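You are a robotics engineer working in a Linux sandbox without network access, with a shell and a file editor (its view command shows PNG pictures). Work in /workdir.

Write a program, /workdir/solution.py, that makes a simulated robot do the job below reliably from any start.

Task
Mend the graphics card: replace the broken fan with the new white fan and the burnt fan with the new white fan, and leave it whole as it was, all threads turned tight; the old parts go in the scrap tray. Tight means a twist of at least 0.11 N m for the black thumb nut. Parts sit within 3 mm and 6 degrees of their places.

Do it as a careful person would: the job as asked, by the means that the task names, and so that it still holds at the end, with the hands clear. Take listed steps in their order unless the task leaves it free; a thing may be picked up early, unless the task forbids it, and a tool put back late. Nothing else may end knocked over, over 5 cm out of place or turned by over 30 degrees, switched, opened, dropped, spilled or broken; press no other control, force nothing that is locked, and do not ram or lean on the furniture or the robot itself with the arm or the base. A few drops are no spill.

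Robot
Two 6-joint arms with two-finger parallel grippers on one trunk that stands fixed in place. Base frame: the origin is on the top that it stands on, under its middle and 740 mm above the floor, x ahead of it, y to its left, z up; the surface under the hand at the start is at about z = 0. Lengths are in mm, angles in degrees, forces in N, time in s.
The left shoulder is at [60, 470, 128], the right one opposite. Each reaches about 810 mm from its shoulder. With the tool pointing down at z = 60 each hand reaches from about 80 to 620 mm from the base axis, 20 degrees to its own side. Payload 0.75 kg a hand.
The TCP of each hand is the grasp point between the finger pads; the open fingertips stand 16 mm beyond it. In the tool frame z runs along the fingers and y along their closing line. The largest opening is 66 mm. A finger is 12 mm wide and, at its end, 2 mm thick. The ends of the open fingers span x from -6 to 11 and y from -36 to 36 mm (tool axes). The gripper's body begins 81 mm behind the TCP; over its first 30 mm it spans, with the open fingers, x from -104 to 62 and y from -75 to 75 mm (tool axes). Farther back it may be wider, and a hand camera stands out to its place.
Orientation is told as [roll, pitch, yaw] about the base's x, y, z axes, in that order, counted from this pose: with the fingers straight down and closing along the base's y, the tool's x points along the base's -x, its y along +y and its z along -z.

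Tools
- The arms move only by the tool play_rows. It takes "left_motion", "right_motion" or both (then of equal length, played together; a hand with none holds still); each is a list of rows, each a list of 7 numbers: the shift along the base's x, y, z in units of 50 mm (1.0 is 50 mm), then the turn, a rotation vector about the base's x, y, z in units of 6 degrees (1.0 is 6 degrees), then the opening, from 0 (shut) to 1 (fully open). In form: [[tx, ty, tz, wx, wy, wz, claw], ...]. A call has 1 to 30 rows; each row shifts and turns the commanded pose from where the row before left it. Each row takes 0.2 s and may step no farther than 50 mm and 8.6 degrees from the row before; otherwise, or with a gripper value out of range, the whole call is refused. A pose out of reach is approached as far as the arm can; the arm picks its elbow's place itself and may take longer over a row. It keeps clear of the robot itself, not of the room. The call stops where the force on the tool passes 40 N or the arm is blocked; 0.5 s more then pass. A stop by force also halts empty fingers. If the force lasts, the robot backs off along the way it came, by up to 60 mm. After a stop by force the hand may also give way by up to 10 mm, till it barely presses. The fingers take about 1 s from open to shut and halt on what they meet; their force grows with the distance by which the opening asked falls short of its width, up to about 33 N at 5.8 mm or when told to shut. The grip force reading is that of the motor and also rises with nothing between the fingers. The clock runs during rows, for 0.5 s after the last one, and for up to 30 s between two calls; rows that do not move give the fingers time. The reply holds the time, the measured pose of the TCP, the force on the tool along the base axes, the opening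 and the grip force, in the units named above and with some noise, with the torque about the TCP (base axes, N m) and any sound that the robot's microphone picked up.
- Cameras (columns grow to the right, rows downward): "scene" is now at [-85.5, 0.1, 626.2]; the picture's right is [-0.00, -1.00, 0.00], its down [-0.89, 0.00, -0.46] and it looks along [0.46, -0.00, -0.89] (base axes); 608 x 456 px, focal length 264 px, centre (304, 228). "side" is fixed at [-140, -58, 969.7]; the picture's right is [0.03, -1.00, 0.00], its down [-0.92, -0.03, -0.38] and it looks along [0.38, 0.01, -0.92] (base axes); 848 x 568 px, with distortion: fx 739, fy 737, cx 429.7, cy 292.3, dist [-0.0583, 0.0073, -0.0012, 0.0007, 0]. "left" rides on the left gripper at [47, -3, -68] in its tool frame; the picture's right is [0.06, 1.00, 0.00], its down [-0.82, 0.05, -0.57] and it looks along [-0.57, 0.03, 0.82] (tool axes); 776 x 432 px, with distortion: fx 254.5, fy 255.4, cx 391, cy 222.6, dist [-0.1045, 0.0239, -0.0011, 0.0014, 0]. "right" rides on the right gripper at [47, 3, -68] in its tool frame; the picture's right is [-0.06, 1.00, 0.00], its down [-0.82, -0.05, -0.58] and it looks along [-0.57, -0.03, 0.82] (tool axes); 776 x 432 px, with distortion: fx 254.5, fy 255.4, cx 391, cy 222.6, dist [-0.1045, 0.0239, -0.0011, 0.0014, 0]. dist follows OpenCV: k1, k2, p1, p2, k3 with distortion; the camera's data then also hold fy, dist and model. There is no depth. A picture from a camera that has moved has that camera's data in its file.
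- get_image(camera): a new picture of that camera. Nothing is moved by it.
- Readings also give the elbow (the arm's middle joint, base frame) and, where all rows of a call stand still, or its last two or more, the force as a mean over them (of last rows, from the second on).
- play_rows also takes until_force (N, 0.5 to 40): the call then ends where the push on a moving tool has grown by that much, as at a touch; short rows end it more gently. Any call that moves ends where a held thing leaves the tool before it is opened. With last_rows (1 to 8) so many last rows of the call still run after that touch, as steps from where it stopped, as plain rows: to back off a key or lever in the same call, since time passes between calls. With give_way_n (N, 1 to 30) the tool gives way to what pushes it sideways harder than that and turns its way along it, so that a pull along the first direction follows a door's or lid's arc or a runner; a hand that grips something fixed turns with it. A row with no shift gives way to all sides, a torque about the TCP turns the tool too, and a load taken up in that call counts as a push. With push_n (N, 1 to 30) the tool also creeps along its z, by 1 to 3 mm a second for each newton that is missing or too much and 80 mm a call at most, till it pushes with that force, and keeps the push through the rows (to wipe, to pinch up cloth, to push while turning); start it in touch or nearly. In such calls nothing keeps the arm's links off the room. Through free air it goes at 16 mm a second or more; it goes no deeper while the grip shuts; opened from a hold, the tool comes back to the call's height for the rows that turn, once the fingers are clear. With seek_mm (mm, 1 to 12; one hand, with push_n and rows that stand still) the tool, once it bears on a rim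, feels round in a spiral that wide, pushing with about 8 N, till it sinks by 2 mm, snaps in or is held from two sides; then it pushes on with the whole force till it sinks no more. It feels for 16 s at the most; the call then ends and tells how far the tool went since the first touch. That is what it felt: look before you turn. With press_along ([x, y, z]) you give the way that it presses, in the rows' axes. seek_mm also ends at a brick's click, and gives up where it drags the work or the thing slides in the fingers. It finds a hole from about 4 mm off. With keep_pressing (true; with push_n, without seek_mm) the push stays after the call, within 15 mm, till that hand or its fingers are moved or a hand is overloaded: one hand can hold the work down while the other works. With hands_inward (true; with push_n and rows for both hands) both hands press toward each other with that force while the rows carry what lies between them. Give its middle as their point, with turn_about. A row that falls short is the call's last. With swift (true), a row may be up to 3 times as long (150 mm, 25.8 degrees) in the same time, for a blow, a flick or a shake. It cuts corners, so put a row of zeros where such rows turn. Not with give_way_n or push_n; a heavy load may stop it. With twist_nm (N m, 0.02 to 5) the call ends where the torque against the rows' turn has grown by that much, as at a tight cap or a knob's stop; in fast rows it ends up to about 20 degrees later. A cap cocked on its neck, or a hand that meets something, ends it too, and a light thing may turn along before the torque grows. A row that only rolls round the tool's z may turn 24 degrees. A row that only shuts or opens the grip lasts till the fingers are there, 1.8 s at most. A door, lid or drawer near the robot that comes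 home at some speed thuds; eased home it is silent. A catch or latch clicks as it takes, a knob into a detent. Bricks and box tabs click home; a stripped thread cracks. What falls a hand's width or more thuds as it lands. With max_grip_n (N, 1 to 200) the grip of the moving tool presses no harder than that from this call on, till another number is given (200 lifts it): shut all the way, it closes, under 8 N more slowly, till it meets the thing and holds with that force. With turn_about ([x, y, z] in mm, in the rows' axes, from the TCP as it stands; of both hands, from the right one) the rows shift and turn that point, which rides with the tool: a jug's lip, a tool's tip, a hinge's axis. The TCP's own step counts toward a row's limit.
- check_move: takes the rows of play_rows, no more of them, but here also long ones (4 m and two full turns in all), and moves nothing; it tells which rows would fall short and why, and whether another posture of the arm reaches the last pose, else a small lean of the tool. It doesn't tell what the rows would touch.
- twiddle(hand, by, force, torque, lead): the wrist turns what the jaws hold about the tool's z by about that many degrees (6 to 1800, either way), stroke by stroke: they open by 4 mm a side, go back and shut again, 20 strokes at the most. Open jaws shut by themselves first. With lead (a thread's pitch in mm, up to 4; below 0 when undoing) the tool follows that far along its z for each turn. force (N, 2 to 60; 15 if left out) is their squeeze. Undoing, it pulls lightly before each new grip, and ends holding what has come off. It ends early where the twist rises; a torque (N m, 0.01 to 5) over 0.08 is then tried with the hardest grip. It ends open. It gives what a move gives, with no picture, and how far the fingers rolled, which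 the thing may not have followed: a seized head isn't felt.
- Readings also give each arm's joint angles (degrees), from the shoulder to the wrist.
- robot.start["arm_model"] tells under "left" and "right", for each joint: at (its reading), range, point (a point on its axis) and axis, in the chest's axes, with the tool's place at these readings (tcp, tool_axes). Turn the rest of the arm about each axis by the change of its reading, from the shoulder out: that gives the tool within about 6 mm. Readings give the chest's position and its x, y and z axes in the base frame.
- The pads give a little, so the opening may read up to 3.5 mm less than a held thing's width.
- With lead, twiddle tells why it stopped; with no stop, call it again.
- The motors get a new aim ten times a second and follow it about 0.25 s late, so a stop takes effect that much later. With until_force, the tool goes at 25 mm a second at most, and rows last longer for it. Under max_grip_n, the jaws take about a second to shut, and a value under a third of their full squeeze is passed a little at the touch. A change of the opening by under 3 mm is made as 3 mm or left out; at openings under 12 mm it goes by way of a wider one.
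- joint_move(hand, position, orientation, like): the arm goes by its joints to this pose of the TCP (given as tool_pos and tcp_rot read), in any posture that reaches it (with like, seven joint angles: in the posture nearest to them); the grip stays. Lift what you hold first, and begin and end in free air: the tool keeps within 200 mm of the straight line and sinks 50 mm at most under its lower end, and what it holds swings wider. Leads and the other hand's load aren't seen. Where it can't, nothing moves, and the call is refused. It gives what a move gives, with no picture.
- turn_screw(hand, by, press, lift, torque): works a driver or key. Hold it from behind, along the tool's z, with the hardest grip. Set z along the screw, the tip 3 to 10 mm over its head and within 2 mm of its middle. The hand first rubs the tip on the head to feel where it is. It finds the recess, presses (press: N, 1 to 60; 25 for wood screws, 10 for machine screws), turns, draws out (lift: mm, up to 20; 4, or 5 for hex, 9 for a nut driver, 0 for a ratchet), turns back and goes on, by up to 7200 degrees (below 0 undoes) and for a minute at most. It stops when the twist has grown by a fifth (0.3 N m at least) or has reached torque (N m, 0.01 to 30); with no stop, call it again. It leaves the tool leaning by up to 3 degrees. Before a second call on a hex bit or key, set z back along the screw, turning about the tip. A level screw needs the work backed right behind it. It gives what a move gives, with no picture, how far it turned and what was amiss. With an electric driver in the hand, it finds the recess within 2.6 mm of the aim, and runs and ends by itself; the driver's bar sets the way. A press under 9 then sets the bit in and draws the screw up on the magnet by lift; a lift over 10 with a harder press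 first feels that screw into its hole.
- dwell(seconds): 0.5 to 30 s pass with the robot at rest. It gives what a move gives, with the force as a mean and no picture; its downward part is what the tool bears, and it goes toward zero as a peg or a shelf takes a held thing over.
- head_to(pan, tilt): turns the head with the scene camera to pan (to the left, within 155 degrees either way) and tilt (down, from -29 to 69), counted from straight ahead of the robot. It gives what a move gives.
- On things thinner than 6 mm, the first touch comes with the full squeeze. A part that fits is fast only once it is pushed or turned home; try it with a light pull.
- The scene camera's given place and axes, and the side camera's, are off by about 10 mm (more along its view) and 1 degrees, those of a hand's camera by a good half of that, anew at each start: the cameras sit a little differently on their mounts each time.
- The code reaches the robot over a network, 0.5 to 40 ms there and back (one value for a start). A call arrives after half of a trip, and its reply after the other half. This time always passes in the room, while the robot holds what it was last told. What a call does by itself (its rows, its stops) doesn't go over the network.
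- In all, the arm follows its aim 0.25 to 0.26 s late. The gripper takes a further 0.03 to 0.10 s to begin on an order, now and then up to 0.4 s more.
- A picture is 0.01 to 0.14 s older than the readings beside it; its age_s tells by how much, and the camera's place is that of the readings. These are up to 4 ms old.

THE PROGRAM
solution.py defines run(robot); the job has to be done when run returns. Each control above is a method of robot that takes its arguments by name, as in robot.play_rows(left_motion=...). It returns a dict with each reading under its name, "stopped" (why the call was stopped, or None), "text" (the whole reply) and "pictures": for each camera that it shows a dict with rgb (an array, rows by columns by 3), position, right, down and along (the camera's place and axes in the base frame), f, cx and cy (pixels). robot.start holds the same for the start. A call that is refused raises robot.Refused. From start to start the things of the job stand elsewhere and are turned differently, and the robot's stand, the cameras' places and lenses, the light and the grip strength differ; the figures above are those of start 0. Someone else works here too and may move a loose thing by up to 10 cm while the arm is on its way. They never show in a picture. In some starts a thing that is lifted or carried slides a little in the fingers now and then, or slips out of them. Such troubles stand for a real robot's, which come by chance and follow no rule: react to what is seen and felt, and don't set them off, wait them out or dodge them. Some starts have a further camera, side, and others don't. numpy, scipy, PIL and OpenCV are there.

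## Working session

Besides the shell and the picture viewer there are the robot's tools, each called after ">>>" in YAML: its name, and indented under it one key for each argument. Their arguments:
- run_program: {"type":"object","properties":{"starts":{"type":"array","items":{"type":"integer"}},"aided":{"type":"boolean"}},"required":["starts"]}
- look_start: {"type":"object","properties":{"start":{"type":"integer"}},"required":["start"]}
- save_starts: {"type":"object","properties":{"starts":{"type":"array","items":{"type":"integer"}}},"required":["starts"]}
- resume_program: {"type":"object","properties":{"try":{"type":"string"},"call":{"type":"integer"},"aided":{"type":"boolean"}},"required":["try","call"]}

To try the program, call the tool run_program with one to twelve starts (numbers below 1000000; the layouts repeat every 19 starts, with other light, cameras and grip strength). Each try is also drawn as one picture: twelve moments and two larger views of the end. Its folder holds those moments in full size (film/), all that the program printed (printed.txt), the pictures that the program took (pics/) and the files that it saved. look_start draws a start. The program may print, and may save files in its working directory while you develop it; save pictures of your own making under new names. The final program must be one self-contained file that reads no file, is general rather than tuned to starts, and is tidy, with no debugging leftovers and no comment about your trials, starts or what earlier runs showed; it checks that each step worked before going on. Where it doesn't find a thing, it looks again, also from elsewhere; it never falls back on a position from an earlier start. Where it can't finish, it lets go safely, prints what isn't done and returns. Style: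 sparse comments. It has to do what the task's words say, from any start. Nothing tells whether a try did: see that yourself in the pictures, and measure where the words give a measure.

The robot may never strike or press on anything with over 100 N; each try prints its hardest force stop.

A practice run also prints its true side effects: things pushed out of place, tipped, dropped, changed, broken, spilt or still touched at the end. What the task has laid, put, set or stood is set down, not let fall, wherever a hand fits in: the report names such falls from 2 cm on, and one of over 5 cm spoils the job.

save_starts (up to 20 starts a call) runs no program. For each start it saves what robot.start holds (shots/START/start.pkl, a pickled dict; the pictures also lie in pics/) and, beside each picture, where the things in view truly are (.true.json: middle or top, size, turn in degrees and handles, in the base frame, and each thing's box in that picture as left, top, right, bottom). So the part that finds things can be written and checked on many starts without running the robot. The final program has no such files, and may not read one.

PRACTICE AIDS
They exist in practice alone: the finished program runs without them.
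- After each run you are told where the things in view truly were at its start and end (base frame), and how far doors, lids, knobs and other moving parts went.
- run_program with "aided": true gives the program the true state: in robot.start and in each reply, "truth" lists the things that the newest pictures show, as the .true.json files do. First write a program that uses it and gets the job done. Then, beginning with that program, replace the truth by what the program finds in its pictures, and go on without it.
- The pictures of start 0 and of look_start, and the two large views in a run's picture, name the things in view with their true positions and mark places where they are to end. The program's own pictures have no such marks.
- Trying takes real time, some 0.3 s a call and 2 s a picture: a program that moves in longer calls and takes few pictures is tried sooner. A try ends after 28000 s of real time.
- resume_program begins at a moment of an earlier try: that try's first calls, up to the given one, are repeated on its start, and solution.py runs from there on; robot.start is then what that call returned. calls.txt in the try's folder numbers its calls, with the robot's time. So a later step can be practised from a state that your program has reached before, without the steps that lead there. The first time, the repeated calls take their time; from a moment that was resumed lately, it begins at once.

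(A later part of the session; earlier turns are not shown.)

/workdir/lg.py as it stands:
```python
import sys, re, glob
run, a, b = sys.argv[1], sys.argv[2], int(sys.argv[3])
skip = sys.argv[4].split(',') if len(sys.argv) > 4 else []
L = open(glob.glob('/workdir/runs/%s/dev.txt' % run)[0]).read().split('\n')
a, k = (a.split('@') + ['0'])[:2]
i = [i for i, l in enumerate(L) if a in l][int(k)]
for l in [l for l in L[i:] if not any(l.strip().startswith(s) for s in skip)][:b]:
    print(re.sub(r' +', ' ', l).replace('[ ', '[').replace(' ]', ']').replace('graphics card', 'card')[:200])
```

>>> run_program:
  starts: [0,1,2,3,4,5]
  aided: true

```text
start 0: the program ran to its end; ended at 406 s after 195 calls; force stops 10, the hardest at 52 N; side effects: none; picture: runs/048_start0/film.png
truly, at the start (base frame, mm): clamped graphics card middle [241.0, -37.0, 36.0], turned -85.0 degrees; white fan middle [219.0, 310.0, 10.0], turned -85.0 degrees; white fan middle [241.0, -37.0, 54.0], turned -85.0 degrees; white fan middle [239.0, 243.0, 10.0], turned -173.0 degrees; red shroud middle [241.0, -37.0, 59.0], turned -85.0 degrees; black thumb nut middle [232.0, 62.0, 72.0], turned -85.0 degrees; black thumb nut middle [250.0, -135.0, 72.0], turned -85.0 degrees; broken fan middle [236.0, 21.0, 54.0], turned -85.0 degrees; burnt fan middle [246.0, -95.0, 54.0], turned -85.0 degrees; vga scrap top [248.0, -337.0, 4.0], turned -79.0 degrees; graphics card leaflet middle [475.0, -76.0, 133.0], turned -89.0 degrees; scrap tray middle [248.0, -337.0, 14.0], turned -79.0 degrees; spares tray middle [223.0, 268.0, 6.0], turned -85.0 degrees
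truly, at the end (base frame, mm): clamped graphics card middle [76.0, -162.0, 36.0], turned -127.0 degrees; white fan middle [219.0, 310.0, 10.0], turned -85.0 degrees; white fan middle [77.0, -162.0, 54.0], turned -128.0 degrees; white fan middle [239.0, 243.0, 10.0], turned -173.0 degrees; red shroud middle [76.0, -161.0, 59.0], turned -127.0 degrees; black thumb nut middle [150.0, 157.0, 8.0], turned 36.0 degrees; black thumb nut middle [16.0, -241.0, 72.0], turned -97.0 degrees; broken fan middle [112.0, -116.0, 54.0], turned -127.0 degrees; burnt fan middle [41.0, -208.0, 54.0], turned -127.0 degrees; vga scrap top [248.0, -337.0, 4.0], turned -79.0 degrees; orange staff t-shirt middle [327.0, 597.0, 48.0], its own corners (two of the hem, then the upper outer ends) [[336.0, 503.0, 8.0], [308.0, 607.0, 6.0], [457.0, 517.0, 16.0], [268.0, 528.0, 5.0]], the middle of its top edge [360.0, 708.0, 8.0], 12% lying open; scrap tray middle [248.0, -337.0, 14.0], turned -79.0 degrees; wash basket middle [350.0, 605.0, 35.0], turned -90.0 degrees; spares tray middle [223.0, 268.0, 6.0], turned -85.0 degrees; yellow cloth middle [293.0, -687.0, 18.0], its own corners [[178.0, -702.0, 2.0], [280.0, -682.0, 1.0], [345.0, -609.0, 6.0], [255.0, -739.0, 2.0]], 22% lying open; graphics card leaflet middle [475.0, -76.0, 133.0], turned -89.0 degrees
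take_off_nut: test drop of the thumb nut
take_off_nut: stopped in row 4 (right hand): the force on the tool passed its limit at 50 N (the readings are from after the stop); the commanded pose is now the measured one
take_off_nut: stopped in row 2 (right hand): the force on the tool passed its limit at 48 N (the readings are from after the stop); the commanded pose is now the measured one
take_off_nut: stopped in row 3 (right hand): the force on the tool passed its limit at 48 N (the readings are from after the stop); the commanded pose is now the measured one
take_off_nut: stopped in row 2 (right hand): the force on the tool passed its limit at 51 N (the readings are from after the stop); the commanded pose is now the measured one
take_off_nut: the thumb nut slipped out of the fingers
take_off_nut: stopped in row 3 (right hand): the force on the tool passed its limit at 48 N (the readings are from after the stop); the commanded pose is now the measured one
take_off_nut: stopped in row 4 (right hand): the force on the tool passed its limit at 48 N (the readings are from after the stop); the commanded pose is now the measured one
Not done: take off the first thumb nut; take off the second thumb nut; take off the shroud; put the broken fan in the scrap tray; fit a new fan for the broken one; put the burnt fan in the scrap tray; fit a new fan for the burnt one; put the shroud back; screw the first thumb nut tight; screw the second thumb nut tight

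start 1: the program ran to its end; ended at 440 s after 226 calls; force stops 21, the hardest at 74 N; side effects: vga nut1 is still touched; picture: runs/048_start1/film.png
truly, at the start (base frame, mm): clamped graphics card middle [255.0, 57.0, 36.0], turned -89.0 degrees; white fan middle [224.0, 405.0, 10.0], turned -110.0 degrees; white fan middle [255.0, 57.0, 54.0], turned -89.0 degrees; white fan middle [195.0, 326.0, 10.0], turned -110.0 degrees; red shroud middle [255.0, 57.0, 59.0], turned -89.0 degrees; black thumb nut middle [254.0, 156.0, 72.0], turned -89.0 degrees; black thumb nut middle [256.0, -42.0, 72.0], turned -89.0 degrees; broken fan middle [255.0, 115.0, 54.0], turned -89.0 degrees; burnt fan middle [256.0, -1.0, 54.0], turned -89.0 degrees; vga scrap top [244.0, -255.0, 4.0], turned -79.0 degrees; graphics card leaflet middle [488.0, 120.0, 133.0], turned -76.0 degrees; scrap tray middle [244.0, -255.0, 14.0], turned -79.0 degrees; spares tray middle [209.0, 365.0, 6.0], turned -110.0 degrees
truly, at the end (base frame, mm): clamped graphics card middle [178.0, -66.0, 37.0], turned -107.0 degrees; white fan middle [224.0, 405.0, 10.0], turned -110.0 degrees; white fan middle [178.0, -66.0, 55.0], turned -107.0 degrees; white fan middle [195.0, 326.0, 10.0], turned -110.0 degrees; red shroud middle [178.0, -66.0, 59.0], turned -107.0 degrees; black thumb nut middle [140.0, 259.0, 8.0], turned 54.0 degrees; black thumb nut middle [149.0, -161.0, 73.0], turned -84.0 degrees; broken fan middle [195.0, -11.0, 54.0], turned -107.0 degrees; burnt fan middle [161.0, -122.0, 55.0], turned -107.0 degrees; vga scrap top [254.0, -299.0, 5.0], turned -65.0 degrees; scrap tray middle [254.0, -299.0, 15.0], turned -65.0 degrees; spares tray middle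 [209.0, 365.0, 6.0], turned -110.0 degrees; orange staff t-shirt middle [327.0, 697.0, 48.0], its own corners (two of the hem, then the upper outer ends) [[336.0, 603.0, 8.0], [308.0, 707.0, 6.0], [457.0, 617.0, 16.0], [268.0, 628.0, 5.0]], the middle of its top edge [360.0, 808.0, 8.0], 12% lying open; wash basket middle [350.0, 705.0, 35.0], turned -90.0 degrees; graphics card leaflet middle [488.0, 120.0, 133.0], turned -76.0 degrees
nd): the force on the tool passed its limit at 40 N (the readings are from after the stop); the commanded pose is now the measured one
take_off_nut: stopped in row 4 (right hand): the force on the tool passed its limit at 71 N (the readings are from after the stop); the commanded pose is now the measured one
take_off_nut: stopped in row 2 (right hand): the force on the tool passed its limit at 47 N (the readings are from after the stop); the commanded pose is now the measured one
take_off_nut: stopped in row 4 (right hand): the force on the tool passed its limit at 71 N (the readings are from after the stop); the commanded pose is now the measured one
take_off_nut: stopped in row 3 (right hand): the force on the tool passed its limit at 48 N (the readings are from after the stop); the commanded pose is now the measured one
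leave: stopped in row 4 (right hand): the force on the tool passed its limit at 74 N (the readings are from after the stop); the commanded pose is now the measured one
leave: stopped in row 3 (right hand): the force on the tool passed its limit at 48 N (the readings are from after the stop); the commanded pose is now the measured one
leave: stopped in row 4 (right hand): the force on the tool passed its limit at 48 N (the readings are from after the stop); the commanded pose is now the measured one
leave: stopped in row 3 (right hand): the force on the tool passed its limit at 52 N (the readings are from after the stop); the commanded pose is now the measured one
leave: stopped in row 4 (right hand): the force on the tool passed its limit at 56 N (the readings are from after the stop); the commanded pose is now the measured one
leave: stopped in row 3 (right hand): the force on the tool passed its limit at 49 N (the readings are from after the stop); the commanded pose is now the measured one
leave: stopped in row 2 (right hand): the force on the tool passed its limit at 43 N (the readings are from after the stop); the commanded pose is now the measured one
leave: stopped in row 3 (right hand): the force on the tool passed its limit at 48 N (the readings are from after the stop); the commanded pose is now the measured one
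Not done: take off the first thumb nut; take off the second thumb nut; take off the shroud; put the broken fan in the scrap tray; fit a new fan for the broken one; put the burnt fan in the scrap tray; fit a new fan for the burnt one; put the shroud back; screw the first thumb nut tight; screw the second thumb nut tight

start 2: the program ran to its end; ended at 1334 s after 724 calls; force stops 0; side effects: none; picture: runs/048_start2/film.png
truly, at the start (base frame, mm): clamped graphics card middle [220.0, 34.0, 36.0], turned -108.0 degrees; white fan middle [249.0, 402.0, 10.0], turned -119.0 degrees; white fan middle [220.0, 34.0, 54.0], turned -108.0 degrees; white fan middle [209.0, 328.0, 10.0], turned -119.0 degrees; red shroud middle [220.0, 34.0, 59.0], turned -108.0 degrees; black thumb nut middle [250.0, 128.0, 72.0], turned -108.0 degrees; black thumb nut middle [189.0, -61.0, 72.0], turned -108.0 degrees; broken fan middle [237.0, 89.0, 54.0], turned -108.0 degrees; burnt fan middle [202.0, -22.0, 54.0], turned -108.0 degrees; vga scrap top [249.0, -243.0, 4.0], turned -74.0 degrees; graphics card leaflet middle [476.0, 109.0, 133.0], turned -82.0 degrees; scrap tray middle [249.0, -243.0, 14.0], turned -74.0 degrees; spares tray middle [229.0, 365.0, 6.0], turned -119.0 degrees; yellow cloth middle [293.0, -587.0, 18.0], its own corners [[178.0, -602.0, 2.0], [280.0, -582.0, 1.0], [345.0, -509.0, 6.0], [255.0, -639.0, 2.0]], 22% lying open
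truly, at the end (base frame, mm): clamped graphics card middle [220.0, 34.0, 36.0], turned -108.0 degrees; white fan middle [237.0, 89.0, 54.0], turned -108.0 degrees; white fan middle [220.0, 34.0, 54.0], turned -108.0 degrees; white fan middle [202.0, -22.0, 54.0], turned -108.0 degrees; red shroud middle [219.0, 33.0, 59.0], turned -108.0 degrees; black thumb nut middle [250.0, 128.0, 72.0], turned -94.0 degrees; black thumb nut middle [163.0, -72.0, 43.0], turned -80.0 degrees; broken fan middle [239.0, -204.0, 10.0], turned 17.0 degrees; burnt fan middle [261.0, -279.0, 10.0], turned -73.0 degrees; vga scrap top [249.0, -243.0, 4.0], turned -74.0 degrees; spares tray middle [229.0, 365.0, 6.0], turned -119.0 degrees; yellow cloth middle [293.0, -587.0, 18.0], its own corners [[178.0, -602.0, 2.0], [280.0, -582.0, 1.0], [345.0, -509.0, 6.0], [255.0, -639.0, 2.0]], 22% lying open; scrap tray middle [249.0, -243.0, 14.0], turned -74.0 degrees; orange staff t-shirt middle [327.0, 697.0, 48.0], its own corners (two of the hem, then the upper outer ends) [[336.0, 603.0, 8.0], [308.0, 707.0, 6.0], [457.0, 617.0, 16.0], [268.0, 628.0, 5.0]], the middle of its top edge [360.0, 808.0, 8.0], 12% lying open; wash basket middle [350.0, 705.0, 35.0], turned -90.0 degrees; graphics card leaflet middle [476.0, 109.0, 133.0], turned -82.0 degrees
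take_off_nut: test drop of the thumb nut
take_off_nut: the thumb nut is on its stud
scrap_fan: test drop of the broken fan
put_on_shroud: test drop of the shroud
put_on_nut: test drop of the thumb nut
put_on_nut: the thumb nut is not to be seen
put_on_nut: the thumb nut is not to be seen
put_on_nut: the thumb nut is not to be seen
put_on_nut: the thumb nut is not to be seen
put_on_nut: the thumb nut is not to be seen
put_on_nut: the thumb nut is not to be seen
put_on_nut: the thumb nut is not to be seen
Not done: screw the second thumb nut tight

start 3: the program ran to its end; ended at 828 s after 504 calls; force stops 0; side effects: none; picture: runs/048_start3/film.png
truly, at the start (base frame, mm): clamped graphics card middle [221.0, 21.0, 36.0], turned -110.0 degrees; white fan middle [224.0, 326.0, 10.0], turned -98.0 degrees; white fan middle [221.0, 21.0, 54.0], turned -110.0 degrees; white fan middle [211.0, 243.0, 10.0], turned -98.0 degrees; red shroud middle [221.0, 21.0, 59.0], turned -110.0 degrees; black thumb nut middle [255.0, 115.0, 72.0], turned -110.0 degrees; black thumb nut middle [188.0, -72.0, 72.0], turned -110.0 degrees; broken fan middle [241.0, 76.0, 54.0], turned -110.0 degrees; burnt fan middle [202.0, -33.0, 54.0], turned -110.0 degrees; vga scrap top [251.0, -284.0, 4.0], turned -80.0 degrees; graphics card leaflet middle [461.0, 130.0, 133.0], turned -86.0 degrees; spares tray middle [218.0, 285.0, 6.0], turned -98.0 degrees; scrap tray middle [251.0, -284.0, 14.0], turned -80.0 degrees
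truly, at the end (base frame, mm): clamped graphics card middle [221.0, 21.0, 36.0], turned -110.0 degrees; white fan middle [224.0, 326.0, 10.0], turned -98.0 degrees; white fan middle [221.0, 21.0, 54.0], turned -110.0 degrees; white fan middle [211.0, 243.0, 10.0], turned -98.0 degrees; red shroud middle [89.0, 165.0, 5.0], turned -80.0 degrees; black thumb nut middle [5.0, 153.0, 9.0], turned -73.0 degrees; black thumb nut middle [141.0, -157.0, 9.0], turned -14.0 degrees; broken fan middle [-12.0, 217.0, 6.0], turned 160.0 degrees; burnt fan middle [202.0, -33.0, 54.0], turned -110.0 degrees; vga scrap top [251.0, -284.0, 4.0], turned -80.0 degrees; yellow cloth middle [293.0, -587.0, 18.0], its own corners [[178.0, -602.0, 2.0], [280.0, -582.0, 1.0], [345.0, -509.0, 6.0], [255.0, -639.0, 2.0]], 22% lying open; scrap tray middle [251.0, -284.0, 14.0], turned -80.0 degrees; spares tray middle [218.0, 285.0, 6.0], turned -98.0 degrees; orange staff t-shirt middle [327.0, 697.0, 48.0], its own corners (two of the hem, then the upper outer ends) [[336.0, 603.0, 8.0], [308.0, 707.0, 6.0], [457.0, 617.0, 16.0], [268.0, 628.0, 5.0]], the middle of its top edge [360.0, 808.0, 8.0], 12% lying open; wash basket middle [350.0, 705.0, 35.0], turned -90.0 degrees; graphics card leaflet middle [461.0, 130.0, 133.0], turned -86.0 degrees
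scrap_fan: test drop of the broken fan
scrap_fan: the broken fan is not to be seen
scrap_fan: the broken fan is not to be seen
scrap_fan: the broken fan is not to be seen
scrap_fan: the broken fan is not to be seen
scrap_fan: the broken fan is not to be seen
scrap_fan: the broken fan is not to be seen
scrap_fan: the broken fan is not to be seen
Not done: put the broken fan in the scrap tray; fit a new fan for the broken one; put the burnt fan in the scrap tray; fit a new fan for the burnt one; put the shroud back; screw the first thumb nut tight; screw the second thumb nut tight

start 4: the program ran to its end; ended at 346 s after 256 calls; force stops 0; side effects: none; picture: runs/048_start4/film.png
truly, at the start (base frame, mm): clamped graphics card middle [138.0, -31.0, 36.0], turned -90.0 degrees; white fan middle [212.0, 361.0, 10.0], turned -95.0 degrees; white fan middle [138.0, -31.0, 54.0], turned -90.0 degrees; white fan middle [205.0, 277.0, 10.0], turned -95.0 degrees; red shroud middle [138.0, -31.0, 59.0], turned -90.0 degrees; black thumb nut middle [137.0, 68.0, 72.0], turned -90.0 degrees; black thumb nut middle [138.0, -130.0, 72.0], turned -90.0 degrees; broken fan middle [137.0, 27.0, 54.0], turned -90.0 degrees; burnt fan middle [138.0, -89.0, 54.0], turned -90.0 degrees; vga scrap top [207.0, -299.0, 4.0], turned -108.0 degrees; graphics card leaflet middle [400.0, 112.0, 133.0], turned -85.0 degrees; scrap tray middle [207.0, -299.0, 14.0], turned -108.0 degrees; yellow cloth middle [293.0, -637.0, 18.0], its own corners [[178.0, -652.0, 2.0], [280.0, -632.0, 1.0], [345.0, -559.0, 6.0], [255.0, -689.0, 2.0]], 22% lying open; spares tray middle [209.0, 319.0, 6.0], turned -95.0 degrees
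truly, at the end (base frame, mm): clamped graphics card middle [138.0, -31.0, 36.0], turned -90.0 degrees; white fan middle [212.0, 361.0, 10.0], turned -95.0 degrees; white fan middle [138.0, -31.0, 54.0], turned -90.0 degrees; white fan middle [205.0, 277.0, 10.0], turned -95.0 degrees; red shroud middle [10.0, -222.0, 5.0], turned -80.0 degrees; black thumb nut middle [115.0, 168.0, 9.0], turned -16.0 degrees; black thumb nut middle [107.0, -228.0, 9.0], turned -4.0 degrees; broken fan middle [162.0, -63.0, 66.0], turned -95.0 degrees; burnt fan middle [138.0, -89.0, 54.0], turned -90.0 degrees; vga scrap top [207.0, -299.0, 4.0], turned -108.0 degrees; orange staff t-shirt middle [327.0, 647.0, 48.0], its own corners (two of the hem, then the upper outer ends) [[336.0, 553.0, 8.0], [308.0, 657.0, 6.0], [457.0, 567.0, 16.0], [268.0, 578.0, 5.0]], the middle of its top edge [360.0, 758.0, 8.0], 12% lying open; spares tray middle [209.0, 319.0, 6.0], turned -95.0 degrees; scrap tray middle [207.0, -299.0, 14.0], turned -108.0 degrees; yellow cloth middle [293.0, -637.0, 18.0], its own corners [[178.0, -652.0, 2.0], [280.0, -632.0, 1.0], [345.0, -559.0, 6.0], [255.0, -689.0, 2.0]], 22% lying open; wash basket middle [350.0, 655.0, 35.0], turned -90.0 degrees; graphics card leaflet middle [400.0, 112.0, 133.0], turned -85.0 degrees
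scrap_fan: test drop of the broken fan
scrap_fan: there is no room for the broken fan
scrap_fan: there is no room for the broken fan
scrap_fan: there is no room for the broken fan
scrap_fan: there is no room for the broken fan
scrap_fan: there is no room for the broken fan
scrap_fan: there is no room for the broken fan
scrap_fan: there is no room for the broken fan
Not done: put the broken fan in the scrap tray; fit a new fan for the broken one; put the burnt fan in the scrap tray; fit a new fan for the burnt one; put the shroud back; screw the first thumb nut tight; screw the second thumb nut tight

start 5: the program ran to its end; ended at 647 s after 482 calls; force stops 0; side effects: none; picture: runs/048_start5/film.png
truly, at the start (base frame, mm): clamped graphics card middle [158.0, -24.0, 36.0], turned -96.0 degrees; white fan middle [194.0, 311.0, 10.0], turned -96.0 degrees; white fan middle [158.0, -24.0, 54.0], turned -96.0 degrees; white fan middle [203.0, 227.0, 10.0], turned 165.0 degrees; red shroud middle [158.0, -24.0, 59.0], turned -96.0 degrees; black thumb nut middle [168.0, 75.0, 72.0], turned -96.0 degrees; black thumb nut middle [148.0, -122.0, 72.0], turned -96.0 degrees; broken fan middle [164.0, 34.0, 54.0], turned -96.0 degrees; burnt fan middle [152.0, -82.0, 54.0], turned -96.0 degrees; vga scrap top [192.0, -297.0, 4.0], turned -113.0 degrees; scrap tray middle [192.0, -297.0, 14.0], turned -113.0 degrees; orange staff t-shirt middle [327.0, 647.0, 48.0], its own corners (two of the hem, then the upper outer ends) [[336.0, 553.0, 8.0], [308.0, 657.0, 6.0], [457.0, 567.0, 16.0], [268.0, 578.0, 5.0]], the middle of its top edge [360.0, 758.0, 8.0], 12% lying open; wash basket middle [350.0, 655.0, 35.0], turned -90.0 degrees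; yellow cloth middle [293.0, -637.0, 18.0], its own corners [[178.0, -652.0, 2.0], [280.0, -632.0, 1.0], [345.0, -559.0, 6.0], [255.0, -689.0, 2.0]], 22% lying open; graphics card leaflet middle [427.0, 120.0, 133.0], turned -108.0 degrees; spares tray middle [190.0, 269.0, 6.0], turned -96.0 degrees
truly, at the end (base frame, mm): clamped graphics card middle [158.0, -24.0, 36.0], turned -96.0 degrees; white fan middle [202.0, 301.0, 10.0], turned -87.0 degrees; white fan middle [158.0, -24.0, 54.0], turned -96.0 degrees; white fan middle [164.0, 33.0, 54.0], turned -96.0 degrees; red shroud middle [-3.0, -210.0, 5.0], turned -89.0 degrees; black thumb nut middle [71.0, 151.0, 9.0], turned -45.0 degrees; black thumb nut middle [87.0, -218.0, 9.0], turned 1.0 degrees; broken fan middle [207.0, -260.0, 10.0], turned -113.0 degrees; burnt fan middle [142.0, -84.0, 57.0], turned -61.0 degrees; vga scrap top [192.0, -297.0, 4.0], turned -113.0 degrees; orange staff t-shirt middle [327.0, 647.0, 48.0], its own corners (two of the hem, then the upper outer ends) [[336.0, 553.0, 8.0], [308.0, 657.0, 6.0], [457.0, 567.0, 16.0], [268.0, 578.0, 5.0]], the middle of its top edge [360.0, 758.0, 8.0], 12% lying open; scrap tray middle [192.0, -297.0, 14.0], turned -113.0 degrees; yellow cloth middle [293.0, -637.0, 18.0], its own corners [[178.0, -652.0, 2.0], [280.0, -632.0, 1.0], [345.0, -559.0, 6.0], [255.0, -689.0, 2.0]], 22% lying open; wash basket middle [350.0, 655.0, 35.0], turned -90.0 degrees; spares tray middle [192.0, 267.0, 6.0], turned -95.0 degrees; graphics card leaflet middle [427.0, 120.0, 133.0], turned -108.0 degrees
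fit_fan: test drop of the new fan
fit_fan: the hand does not get to its place
fit_fan: the new fan does not go into its place
fit_fan: the new fan does not go into its place
scrap_fan: test drop of the burnt fan
scrap_fan: there is no room for the burnt fan
scrap_fan: there is no room for the burnt fan
scrap_fan: there is no room for the burnt fan
scrap_fan: there is no room for the burnt fan
scrap_fan: there is no room for the burnt fan
scrap_fan: there is no room for the burnt fan
scrap_fan: there is no room for the burnt fan
Not done: put the burnt fan in the scrap tray; fit a new fan for the burnt one; put the shroud back; screw the first thumb nut tight; screw the second thumb nut tight
```

```bash
cd /workdir && python3 lg.py 048_start0 'STEP take_off_nut' 48 follow,settle,held,FORCE,TEXT,call | cut -c1-190
```

```text
STEP take_off_nut thumb nut t 35.5
 look #13 left card [(0.9, [-2.0, 0.0, -0.0, 0.0])] [(193, 1.0, 0.2)] off [-0. 0.6 -0.9 0.4 -0.9 -0.3] T [245. -38. 0. -84.7 0.]
 look #14 left card [(0.85, [-2.0, 0.0, 0.0, 0.0])] [(191, 0.99, 0.1)] off [0. 0.7 -1. 0.4 -0.8 -0.3] T [245. -38. 0. -84.7 0.]
 off after 2400
 dropped: the thumb nut slipped out of the fingers
DROP #15 thumb nut 0.48 [231. 66.] [('black thumb nut', [150.0, 157.0, 8.0], 90)]
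PRINT take_off_nut: test drop of the thumb nut
STEP take_off_nut thumb nut t 153.3
 NOT SEEN look #16 left thumb nut OVER [(1.11, [-70.0, -17.0, 24.0, 0.0]), (1.11, [-56.0, -53.0, 0.0, 0.0])] [(21, 0.58, 1.5), (21, 0.58, 1.5)]
 NOT SEEN look #16 left thumb nut [(1.11, [-70.0, -17.0, 24.0, 0.0]), (1.11, [-56.0, -53.0, 0.0, 0.0])] [(21, 0.58, 1.5), (21, 0.58, 1.5)]
 look #16 left thumb nut OVER [(1.27, [-64.0, -20.0, 30.0, -0.0]), (1.25, [-55.0, -17.0, 45.0, -0.0])] [(27, 0.75, 3.4), (25, 0.69, 3.3)] off [-0.2 0.7 -1. 0.3 -0.8 -0.3] T [267.3 -7.9 -12.6
 look #16 left thumb nut [(1.27, [-64.0, -20.0, 30.0, -0.0]), (1.25, [-55.0, -17.0, 45.0, -0.0])] [(27, 0.75, 3.4), (25, 0.69, 3.3)] off [-0.2 0.7 -1. 0.3 -0.8 -0.3] T [267.3 -7.9 -12.6 73.6
 NOT SEEN look #17 left thumb nut [(0.93, [21.0, 17.0, 0.0, 0.0]), (0.65, [-28.0, -34.0, 0.0, 0.0])] [(18, 0.5, 1.8), (18, 0.5, 1.8)]
 candidates thumb nut [(0.77, [220.0, 12.0]), (0.72, [282.0, 49.0]), (0.7, [271.0, -143.0]), (0.7, [288.0, -11.0]), (0.7, [291.0, -35.0])]
 NOT SEEN look #19 left thumb nut OVER [(0.91, [-70.0, -15.0, 13.0, 0.0]), (0.84, [-7.0, 42.0, 13.0, 0.0])] [(21, 0.58, 0.3), (21, 0.58, 0.3)]
 NOT SEEN look #19 left thumb nut [(0.91, [-70.0, -15.0, 13.0, 0.0]), (0.84, [-7.0, 42.0, 13.0, 0.0])] [(21, 0.58, 0.3), (21, 0.58, 0.3)]
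 look #19 left thumb nut OVER [(1.05, [-56.0, -22.0, -15.0, 0.0]), (1.03, [-68.0, -20.0, 17.0, 0.0])] [(25, 0.69, 0.7), (25, 0.69, 0.9)] off [-0. 0.8 -1. 0.3 -0.8 -0.3] T [250.1 -55.1 96.6 7
 look #19 left thumb nut [(1.05, [-56.0, -22.0, -15.0, 0.0]), (1.03, [-68.0, -20.0, 17.0, 0.0])] [(25, 0.69, 0.7), (25, 0.69, 0.9)] off [-0. 0.8 -1. 0.3 -0.8 -0.3] T [250.1 -55.1 96.6 70.7 2
 NOT SEEN look #20 left thumb nut [(0.7, [-18.0, -1.0, 0.0, 0.0]), (0.49, [9.0, -19.0, 0.0, 0.0])] [(20, 0.56, 1.3), (20, 0.56, 1.3)]
 candidates thumb nut [(1.15, [222.0, -126.0]), (1.14, [425.0, -2.0]), (0.89, [212.0, 22.0]), (0.79, [171.0, 173.0]), (0.76, [204.0, 172.0])]
 NOT SEEN look #22 left thumb nut OVER [(1.18, [-19.0, -63.0, -97.0, 0.0]), (1.18, [-15.0, -58.0, -85.0, 0.0])] [(19, 1.0, 2.9), (19, 1.0, 2.9)]
 NOT SEEN look #22 left thumb nut [(1.18, [-19.0, -63.0, -97.0, 0.0]), (1.18, [-15.0, -58.0, -85.0, 0.0])] [(19, 1.0, 2.9), (19, 1.0, 2.9)]
 look #22 left thumb nut OVER [(1.23, [-1.0, -41.0, -50.0, -0.0]), (1.22, [-8.0, -45.0, -66.0, -0.0])] [(19, 1.0, 7.0), (19, 1.0, 7.0)] off [-0.1 0.8 -1. 0.3 -0.8 -0.3] T [260. -146.1 31.7 7
 look #22 left thumb nut [(1.23, [-1.0, -41.0, -50.0, -0.0]), (1.22, [-8.0, -45.0, -66.0, -0.0])] [(19, 1.0, 7.0), (19, 1.0, 7.0)] off [-0.1 0.8 -1. 0.3 -0.8 -0.3] T [260. -146.1 31.7 73.6 2
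 look #23 left thumb nut [(1.12, [-7.0, -3.0, -0.0, 0.0])] [(18, 0.95, 4.4), (18, 0.95, 4.4)] off [-0.2 1. -1. 0.5 -0.9 -0.3] T [256.3 -144.2 36.7 73.6 28.]
 plan 679 left yaw -120 pitch 39 [5. 8.]
 plan 215 right yaw 0 pitch 0 [0. 0.]
 look #24 right thumb nut OVER [(1.26, [7.0, -3.0, -42.0, 3.0]), (1.25, [7.0, 1.0, -30.0, 3.0])] [(36, 1.0, 0.4), (36, 1.0, 0.4)] off [0.1 -0.4 1.1 -0.7 1.4 -2.2] T [243. -140. 62. 73.6 0.]
 look #24 right thumb nut [(1.26, [7.0, -3.0, -42.0, 3.0]), (1.25, [7.0, 1.0, -30.0, 3.0])] [(36, 1.0, 0.4), (36, 1.0, 0.4)] off [0.1 -0.4 1.1 -0.7 1.4 -2.2] T [243. -140. 62. 73.6 0.]
 plan 0 right yaw -15 pitch 0 [0. 0.]
 spot thumb nut right 44 [8. -216.] -80
 plan 0 right yaw -15 pitch 0 [0. 0.]
 look #25 right thumb nut [(1.31, [3.0, 0.0, 0.0, 0.0])] [(36, 1.0, 0.3), (36, 1.0, 0.3)] off [0. -0.2 1. -0.6 1.4 -2.2] T [242.9 -140.1 63.1 73.6 0.]
 FELL SHORT [0.42 1.05 0.26 -0.01 -1.49 0.07]
 inspect thumb nut [0] 11 0.52 [-0.77 -0.08 -1.23 -0. 0.01 0.]
 inspect thumb nut [-12, 12, -24, 24, -36, 36] 24 1.0 [0.63 -0.11 -3.16 -0. 0.03 0.]
PRINT take_off_nut: stopped in row 4 (right hand): the force on the tool passed its limit at 50 N (the readings are from after the stop); the commanded pose is now the measured one
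STEP take_off_nut thumb nut t 330.4
PRINT take_off_nut: stopped in row 2 (right hand): the force on the tool passed its limit at 48 N (the readings are from after the stop); the commanded pose is now the measured one
STEP take_off_nut thumb nut t 333.7
PRINT take_off_nut: stopped in row 3 (right hand): the force on the tool passed its limit at 48 N (the readings are from after the stop); the commanded pose is now the measured one
STEP take_off_nut thumb nut t 338.3
PRINT take_off_nut: stopped in row 2 (right hand): the force on the tool passed its limit at 51 N (the readings are from after the stop); the commanded pose is now the measured one
STEP take_off_nut thumb nut t 341.6
PRINT take_off_nut: the thumb nut slipped out of the fingers
 FELL SHORT [-0.09 -0.5 -0.46 0.01 -1.12 0.28]
STEP take_off_nut thumb nut t 346.1
 look #27 right thumb nut OVER [(1.06, [-10.0, -1.0, 24.0, 0.0]), (1.06, [-8.0, -2.0, 12.0, 0.0])] [(35, 0.97, 0.2), (35, 0.97, 0.2)] off [0. -0.1 1.8 -0.7 1.1 -2.2] T [10.8 -249.7 58.8 117.
```

```bash
cd /workdir && python3 lg.py 048_start1 'DROP' 30 follow,settle,held,FORCE,TEXT,call | cut -c1-190
```

```text
DROP #15 thumb nut 0.01 [236. 152.] [('black thumb nut', [140.0, 259.0, 8.0], 90)]
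PRINT take_off_nut: test drop of the thumb nut
STEP take_off_nut thumb nut t 143.1
 NOT SEEN look #16 left thumb nut OVER [(1.15, [-51.0, -63.0, 0.0, 0.0]), (1.14, [-70.0, -25.0, 12.0, 0.0])] [(21, 0.58, 1.3), (21, 0.58, 1.9)]
 NOT SEEN look #16 left thumb nut [(1.15, [-51.0, -63.0, 0.0, 0.0]), (1.14, [-70.0, -25.0, 12.0, 0.0])] [(21, 0.58, 1.3), (21, 0.58, 1.9)]
 look #16 left thumb nut OVER [(1.26, [-70.0, -32.0, 13.0, 0.0]), (1.25, [-64.0, -28.0, 22.0, 0.0])] [(26, 0.72, 2.5), (25, 0.69, 2.5)] off [-0. -0. 0.4 1.8 -1.3 2.7] T [283.8 89.1 -1.5 77.7
 look #16 left thumb nut [(1.26, [-70.0, -32.0, 13.0, 0.0]), (1.25, [-64.0, -28.0, 22.0, 0.0])] [(26, 0.72, 2.5), (25, 0.69, 2.5)] off [-0. -0. 0.4 1.8 -1.3 2.7] T [283.8 89.1 -1.5 77.7 14.]
 NOT SEEN look #17 left thumb nut [(0.89, [16.0, 19.0, 0.0, 0.0]), (0.72, [31.0, 39.0, 0.0, 0.0])] [(18, 0.5, 0.8), (18, 0.5, 1.1)]
 candidates thumb nut [(0.86, [234.0, 109.0]), (0.74, [271.0, 113.0]), (0.65, [269.0, -23.0]), (0.64, [268.0, -39.0]), (0.64, [258.0, 127.0])]
 NOT SEEN look #19 left thumb nut OVER [(1.04, [5.0, -55.0, 2.0, 0.0]), (1.0, [7.0, -49.0, 14.0, 0.0])] [(19, 0.53, 0.9), (18, 0.5, 0.9)]
 NOT SEEN look #19 left thumb nut [(1.04, [5.0, -55.0, 2.0, 0.0]), (1.0, [7.0, -49.0, 14.0, 0.0])] [(19, 0.53, 0.9), (18, 0.5, 0.9)]
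 look #19 left thumb nut OVER [(1.23, [-58.0, -62.0, 18.0, 0.0]), (1.08, [-27.0, -58.0, -28.0, 0.0])] [(26, 0.72, 3.6), (26, 0.72, 3.6)] off [0.1 -0. 0.3 1.8 -1.4 2.7] T [294.9 72.8 -39.1 81
 look #19 left thumb nut [(1.23, [-58.0, -62.0, 18.0, 0.0]), (1.08, [-27.0, -58.0, -28.0, 0.0])] [(26, 0.72, 3.6), (26, 0.72, 3.6)] off [0.1 -0. 0.3 1.8 -1.4 2.7] T [294.9 72.8 -39.1 81. 28.
 NOT SEEN look #20 left thumb nut [(0.84, [37.0, 40.0, -0.0, 0.0]), (0.56, [36.0, 13.0, -0.0, 0.0])] [(16, 0.44, 1.1), (16, 0.44, 0.9)]
 candidates thumb nut [(1.14, [296.0, -61.0]), (1.04, [297.0, 126.0]), (0.77, [127.0, 259.0]), (0.72, [494.0, 52.0]), (0.7, [473.0, 16.0])]
 look #22 left thumb nut OVER [(1.0, [3.0, 44.0, 87.0, 0.0]), (0.96, [-1.0, 45.0, 75.0, 0.0])] [(33, 0.92, 0.2), (30, 0.83, 0.2)] off [0.1 -0. 0.3 1.8 -1.4 2.7] T [273.1 -124.4 35.8 81. 0.]
 look #22 left thumb nut [(1.0, [3.0, 44.0, 87.0, 0.0]), (0.96, [-1.0, 45.0, 75.0, 0.0])] [(33, 0.92, 0.2), (30, 0.83, 0.2)] off [0.1 -0. 0.3 1.8 -1.4 2.7] T [273.1 -124.4 35.8 81. 0.]
 NOT SEEN look #23 left thumb nut [] []
 candidates thumb nut [(0.65, [287.0, -178.0]), (0.64, [293.0, -211.0]), (0.64, [298.0, -242.0]), (0.55, [193.0, -188.0]), (0.43, [202.0, -244.0])]
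 NOT SEEN look #25 left thumb nut OVER [(0.53, [-67.0, -28.0, -36.0, 0.0]), (0.51, [-66.0, -26.0, -24.0, 0.0])] [(19, 0.53, 1.0), (18, 0.5, 1.0)]
 NOT SEEN look #25 left thumb nut [(0.53, [-67.0, -28.0, -36.0, 0.0]), (0.51, [-66.0, -26.0, -24.0, 0.0])] [(19, 0.53, 1.0), (18, 0.5, 1.0)]
 NOT SEEN look #25 left thumb nut OVER [(0.59, [-68.0, -22.0, -37.0, 0.0]), (0.58, [-63.0, -19.0, -26.0, 0.0])] [(19, 0.53, 4.5), (19, 0.53, 2.7)]
 NOT SEEN look #25 left thumb nut [(0.59, [-68.0, -22.0, -37.0, 0.0]), (0.58, [-63.0, -19.0, -26.0, 0.0])] [(19, 0.53, 4.5), (19, 0.53, 2.7)]
 candidates thumb nut [(1.17, [260.0, -65.0]), (0.98, [261.0, 104.0]), (0.74, [107.0, 226.0]), (0.73, [420.0, 7.0]), (0.72, [263.0, -14.0])]
 look #27 left thumb nut OVER [(1.23, [15.0, 6.0, 12.0, 0.0]), (1.22, [14.0, 4.0, 0.0, 0.0])] [(34, 0.94, 0.3), (34, 0.94, 0.3)] off [0.1 -0. 0.3 1.8 -1.3 2.7] T [255.8 -50.3 47.4 81. 0.]
 look #27 left thumb nut [(1.23, [15.0, 6.0, 12.0, 0.0]), (1.22, [14.0, 4.0, 0.0, 0.0])] [(34, 0.94, 0.3), (34, 0.94, 0.3)] off [0.1 -0. 0.3 1.8 -1.3 2.7] T [255.8 -50.3 47.4 81. 0.]
 plan 303 left yaw -120 pitch 0 [0. 0.]
 plan 301 right yaw -30 pitch 0 [0. 0.]
 plan 303 left yaw -120 pitch 0 [0. 0.]
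 plan 303 left yaw -120 pitch 0 [0. 0.]
```

```bash
cd /workdir && python3 lg.py 048_start3 'DROP' 34 follow,settle,held,FORCE,TEXT,call | cut -c1-200; echo; python3 lg.py 048_start4 'DROP' 14 follow,settle,held,FORCE,TEXT,call | cut -c1-200; grep -h DROP runs/048_start[25]/dev.txt; grep -h spot runs/048_start[45]/dev.txt | sort | uniq -c
```

```text
DROP #24 broken fan 0.07 [242. 8.] [('white fan', [221.0, 21.0, 54.0], 0), ('broken fan', [240.0, 25.0, 66.0], 0), ('burnt fan', [202.0, -33.0, 54.0], 0)]
PRINT scrap_fan: test drop of the broken fan
STEP scrap_fan broken t 352.9
 look #25 left broken fan OVER [(0.71, [39.0, -19.0, 60.0, -6.0]), (0.68, [45.0, -19.0, 48.0, -6.0])] [(46, 0.77, 0.5), (44, 0.73, 0.8)] off [-0. 0. -0. 0.7 -1.4 1.2] T [212.9 -26.6 62.7 -108.1 5.3]
 look #25 left broken fan [(0.89, [-16.0, -3.0, 60.0, -9.0]), (0.89, [-69.0, -19.0, 36.0, 39.0])] [(37, 0.93, 0.5), (10, 1.0, 5.8)] off [-0. 0. -0. 0.7 -1.4 1.2] T [243.4 24. 58.8 -114. 0.7]
 look #26 left broken fan [(0.98, [1.0, 0.0, 0.0, 0.0])] [(40, 1.0, 0.5)] off [-0. 0. -0. 0.6 -1.4 1.3] T [243.4 24. 58.8 -113.9 0.7]
 plan 4 left yaw 90 pitch 0 [0. 3.]
 plan 0 right yaw 180 pitch 0 [-3. 0.]
 plan 4 left yaw 90 pitch 0 [0. 3.]
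 spot broken fan left 35 [-8. 220.] 70
 plan 4 left yaw 90 pitch 0 [0. 3.]
 look #27 left broken fan [(1.0, [-1.0, 1.0, 0.0, 0.0])] [(35, 0.88, 0.3)] off [0. 0. 0. 0.7 -1.4 1.2] T [243.6 24.2 58.8 -113.9 0.3]
 inspect broken fan [0] 33 0.82 [0.22 0.05 -0.03 0.27 -0.42 -0.18]
 put broken fan [0.07 -2.14 -0.96 -0.9 0.14 -0.12]
 plan 52 right yaw -90 pitch 36 [0. 6.]
 look #29 right scrap tray [(0.97, [-6.0, 2.0, 0.0, 0.0])] [(133, 1.0, 0.3)] off [0.6 0.7 -0.5 -2. 1.2 4.2] T [250.1 -284.9 0.1 -80.5 0.]
 NOT SEEN look #30 right broken fan [(0.89, [-16.0, 15.0, 0.0, -39.0]), (0.84, [38.0, 12.0, 0.0, 21.0])] [(10, 1.0, 5.5), (10, 1.0, 5.6)]
 candidates broken fan []
 NOT SEEN look #32 right broken fan [(0.89, [-4.0, 13.0, 0.0, 27.0]), (0.84, [28.0, 14.0, 0.0, 42.0])] [(10, 1.0, 5.4), (10, 1.0, 5.5)]
 candidates broken fan [(0.52, [-23.0, 228.0]), (0.31, [-12.0, 184.0]), (0.25, [-18.0, 263.0]), (0.19, [85.0, 239.0]), (0.19, [68.0, 170.0])]
 NOT SEEN look #34 right broken fan [(0.89, [-21.0, 14.0, 0.0, -30.0]), (0.89, [0.0, 12.0, 0.0, 18.0])] [(10, 1.0, 5.4), (10, 1.0, 5.4)]
 candidates broken fan [(0.0, [-66.0, 350.0])]
 NOT SEEN look #36 right broken fan [(0.89, [-15.0, 15.0, 0.0, -42.0]), (0.88, [28.0, 14.0, 0.0, 42.0])] [(10, 1.0, 5.4), (10, 1.0, 5.5)]
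 candidates broken fan [(0.5, [-23.0, 220.0]), (0.3, [-14.0, 179.0]), (0.24, [-17.0, 258.0]), (0.18, [-7.0, 139.0]), (0.17, [82.0, 232.0])]
 NOT SEEN look #38 right broken fan [] []
 candidates broken fan [(0.61, [-20.0, 221.0]), (0.32, [-50.0, 232.0]), (0.08, [-47.0, 308.0]), (0.01, [-118.0, 287.0]), (0.0, [-131.0, 217.0])]
 NOT SEEN look #40 right broken fan [] []
 candidates broken fan [(0.58, [-21.0, 232.0]), (0.34, [-10.0, 191.0]), (0.26, [-15.0, 270.0]), (0.2, [98.0, 181.0]), (0.19, [-6.0, 150.0])]
 NOT SEEN look #42 right broken fan [(0.89, [-22.0, 15.0, 0.0, 36.0])] [(10, 1.0, 5.3)]
PRINT scrap_fan: the broken fan is not to be seen
STEP scrap_fan broken t 453.1
 plan 52 right yaw -90 pitch 36 [0. 6.]
 look #43 right scrap tray [(0.97, [-10.0, 2.0, -0.0, 0.0])] [(131, 1.0, 0.3)] off [0.8 0.8 -0.5 -2. 1.1 4.2] T [249.8 -284.2 0.2 -80.4 0.]
 NOT SEEN look #44 right broken fan [(0.89, [-21.0, 14.0, 0.0, -27.0]), (0.89, [1.0, 13.0, 0.0, 18.0])] [(10, 1.0, 5.4), (10, 1.0, 5.5)]

DROP #24 broken fan 0.39 [183. -140.] [('white fan', [138.0, -31.0, 54.0], 0), ('broken fan', [162.0, -63.0, 66.0], 0), ('burnt fan', [138.0, -89.0, 54.0], 0)]
PRINT scrap_fan: test drop of the broken fan
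STEP scrap_fan broken t 324.6
 look #25 right broken fan OVER [(0.65, [-61.0, -69.0, 48.0, 12.0]), (0.62, [-52.0, -65.0, 60.0, 18.0])] [(43, 0.72, 0.9), (31, 0.55, 0.3)] off [0.1 0.2 0.2 -1.5 0.4 0.8] T [162.4 -64.4 56.7 -95. 1.5]
 look #25 right broken fan [(0.75, [-69.0, -32.0, 60.0, 6.0]), (0.48, [-63.0, -58.0, 0.0, -3.0])] [(40, 1.0, 0.9), (21, 0.68, 0.9)] off [0.2 0.2 0.2 -1.5 0.4 0.8] T [162.1 -65.7 59.3 -94.8 0.2]
 look #26 right broken fan [(0.99, [-1.0, 1.0, 0.0, 0.0]), (0.66, [40.0, 1.0, 0.0, 0.0])] [(40, 1.0, 0.3), (23, 0.82, 1.4)] off [0.3 0.2 0.2 -1.4 0.5 0.8] T [161.9 -65.5 59.3 -94.9 0.1]
 plan 1 right yaw 180 pitch 0 [-3. 0.]
 plan 1 right yaw 180 pitch 0 [-3. 0.]
 plan 1 right yaw 180 pitch 0 [-3. 0.]
 spot broken fan right 7 [72. -208.] -90
PRINT scrap_fan: there is no room for the broken fan
STEP scrap_fan broken t 330.1
 look #27 right broken fan [(1.0, [0.0, 0.0, 0.0, 0.0]), (0.46, [22.0, -28.0, 0.0, 27.0])] [(40, 1.0, 0.3), (21, 0.53, 2.0)] off [0.3 0.2 0.2 -1.4 0.5 0.8] T [161.9 -65.5 59.4 -94.9 0.1]
 plan 1 right yaw 180 pitch 0 [-3. 0.]
DROP #18 thumb nut 0.43 [182. -70.] [('black thumb nut', [189.0, -61.0, 77.0], 0)]
DROP #30 broken fan 0.7 [ 234. -179.] [('broken fan', [362.0, -117.0, 6.0], 180)]
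DROP #70 shroud 0.22 [155. 104.] [('red shroud', [113.0, 161.0, 5.0], 0)]
DROP #88 thumb nut 0.75 [192. -20.] [('black thumb nut', [163.0, -72.0, 43.0], 0)]
DROP #33 new fan 0.03 [183. 232.] [('white fan', [200.0, 303.0, 10.0], 0), ('white fan', [203.0, 227.0, 10.0], 0)]
DROP #62 burnt fan 0.14 [ 162. -179.] [('broken fan', [207.0, -260.0, 10.0], 0), ('burnt fan', [142.0, -84.0, 57.0], 7)]
      7    spot broken fan right 7 [  72. -208.] -90
      7    spot burnt fan right 5 [  60. -196.] -90
      1    spot new fan left 47 [ 56. 228.] -90
      1    spot shroud right 40 [  12. -228.] -80
      1    spot shroud right 43 [   0. -216.] -90
      1    spot thumb nut left 45 [ 64. 148.] -90
      1    spot thumb nut left 45 [108. 168.] -80
      1    spot thumb nut right 45 [  88. -224.] 80
      1    spot thumb nut right 47 [ 108. -232.] 80
```

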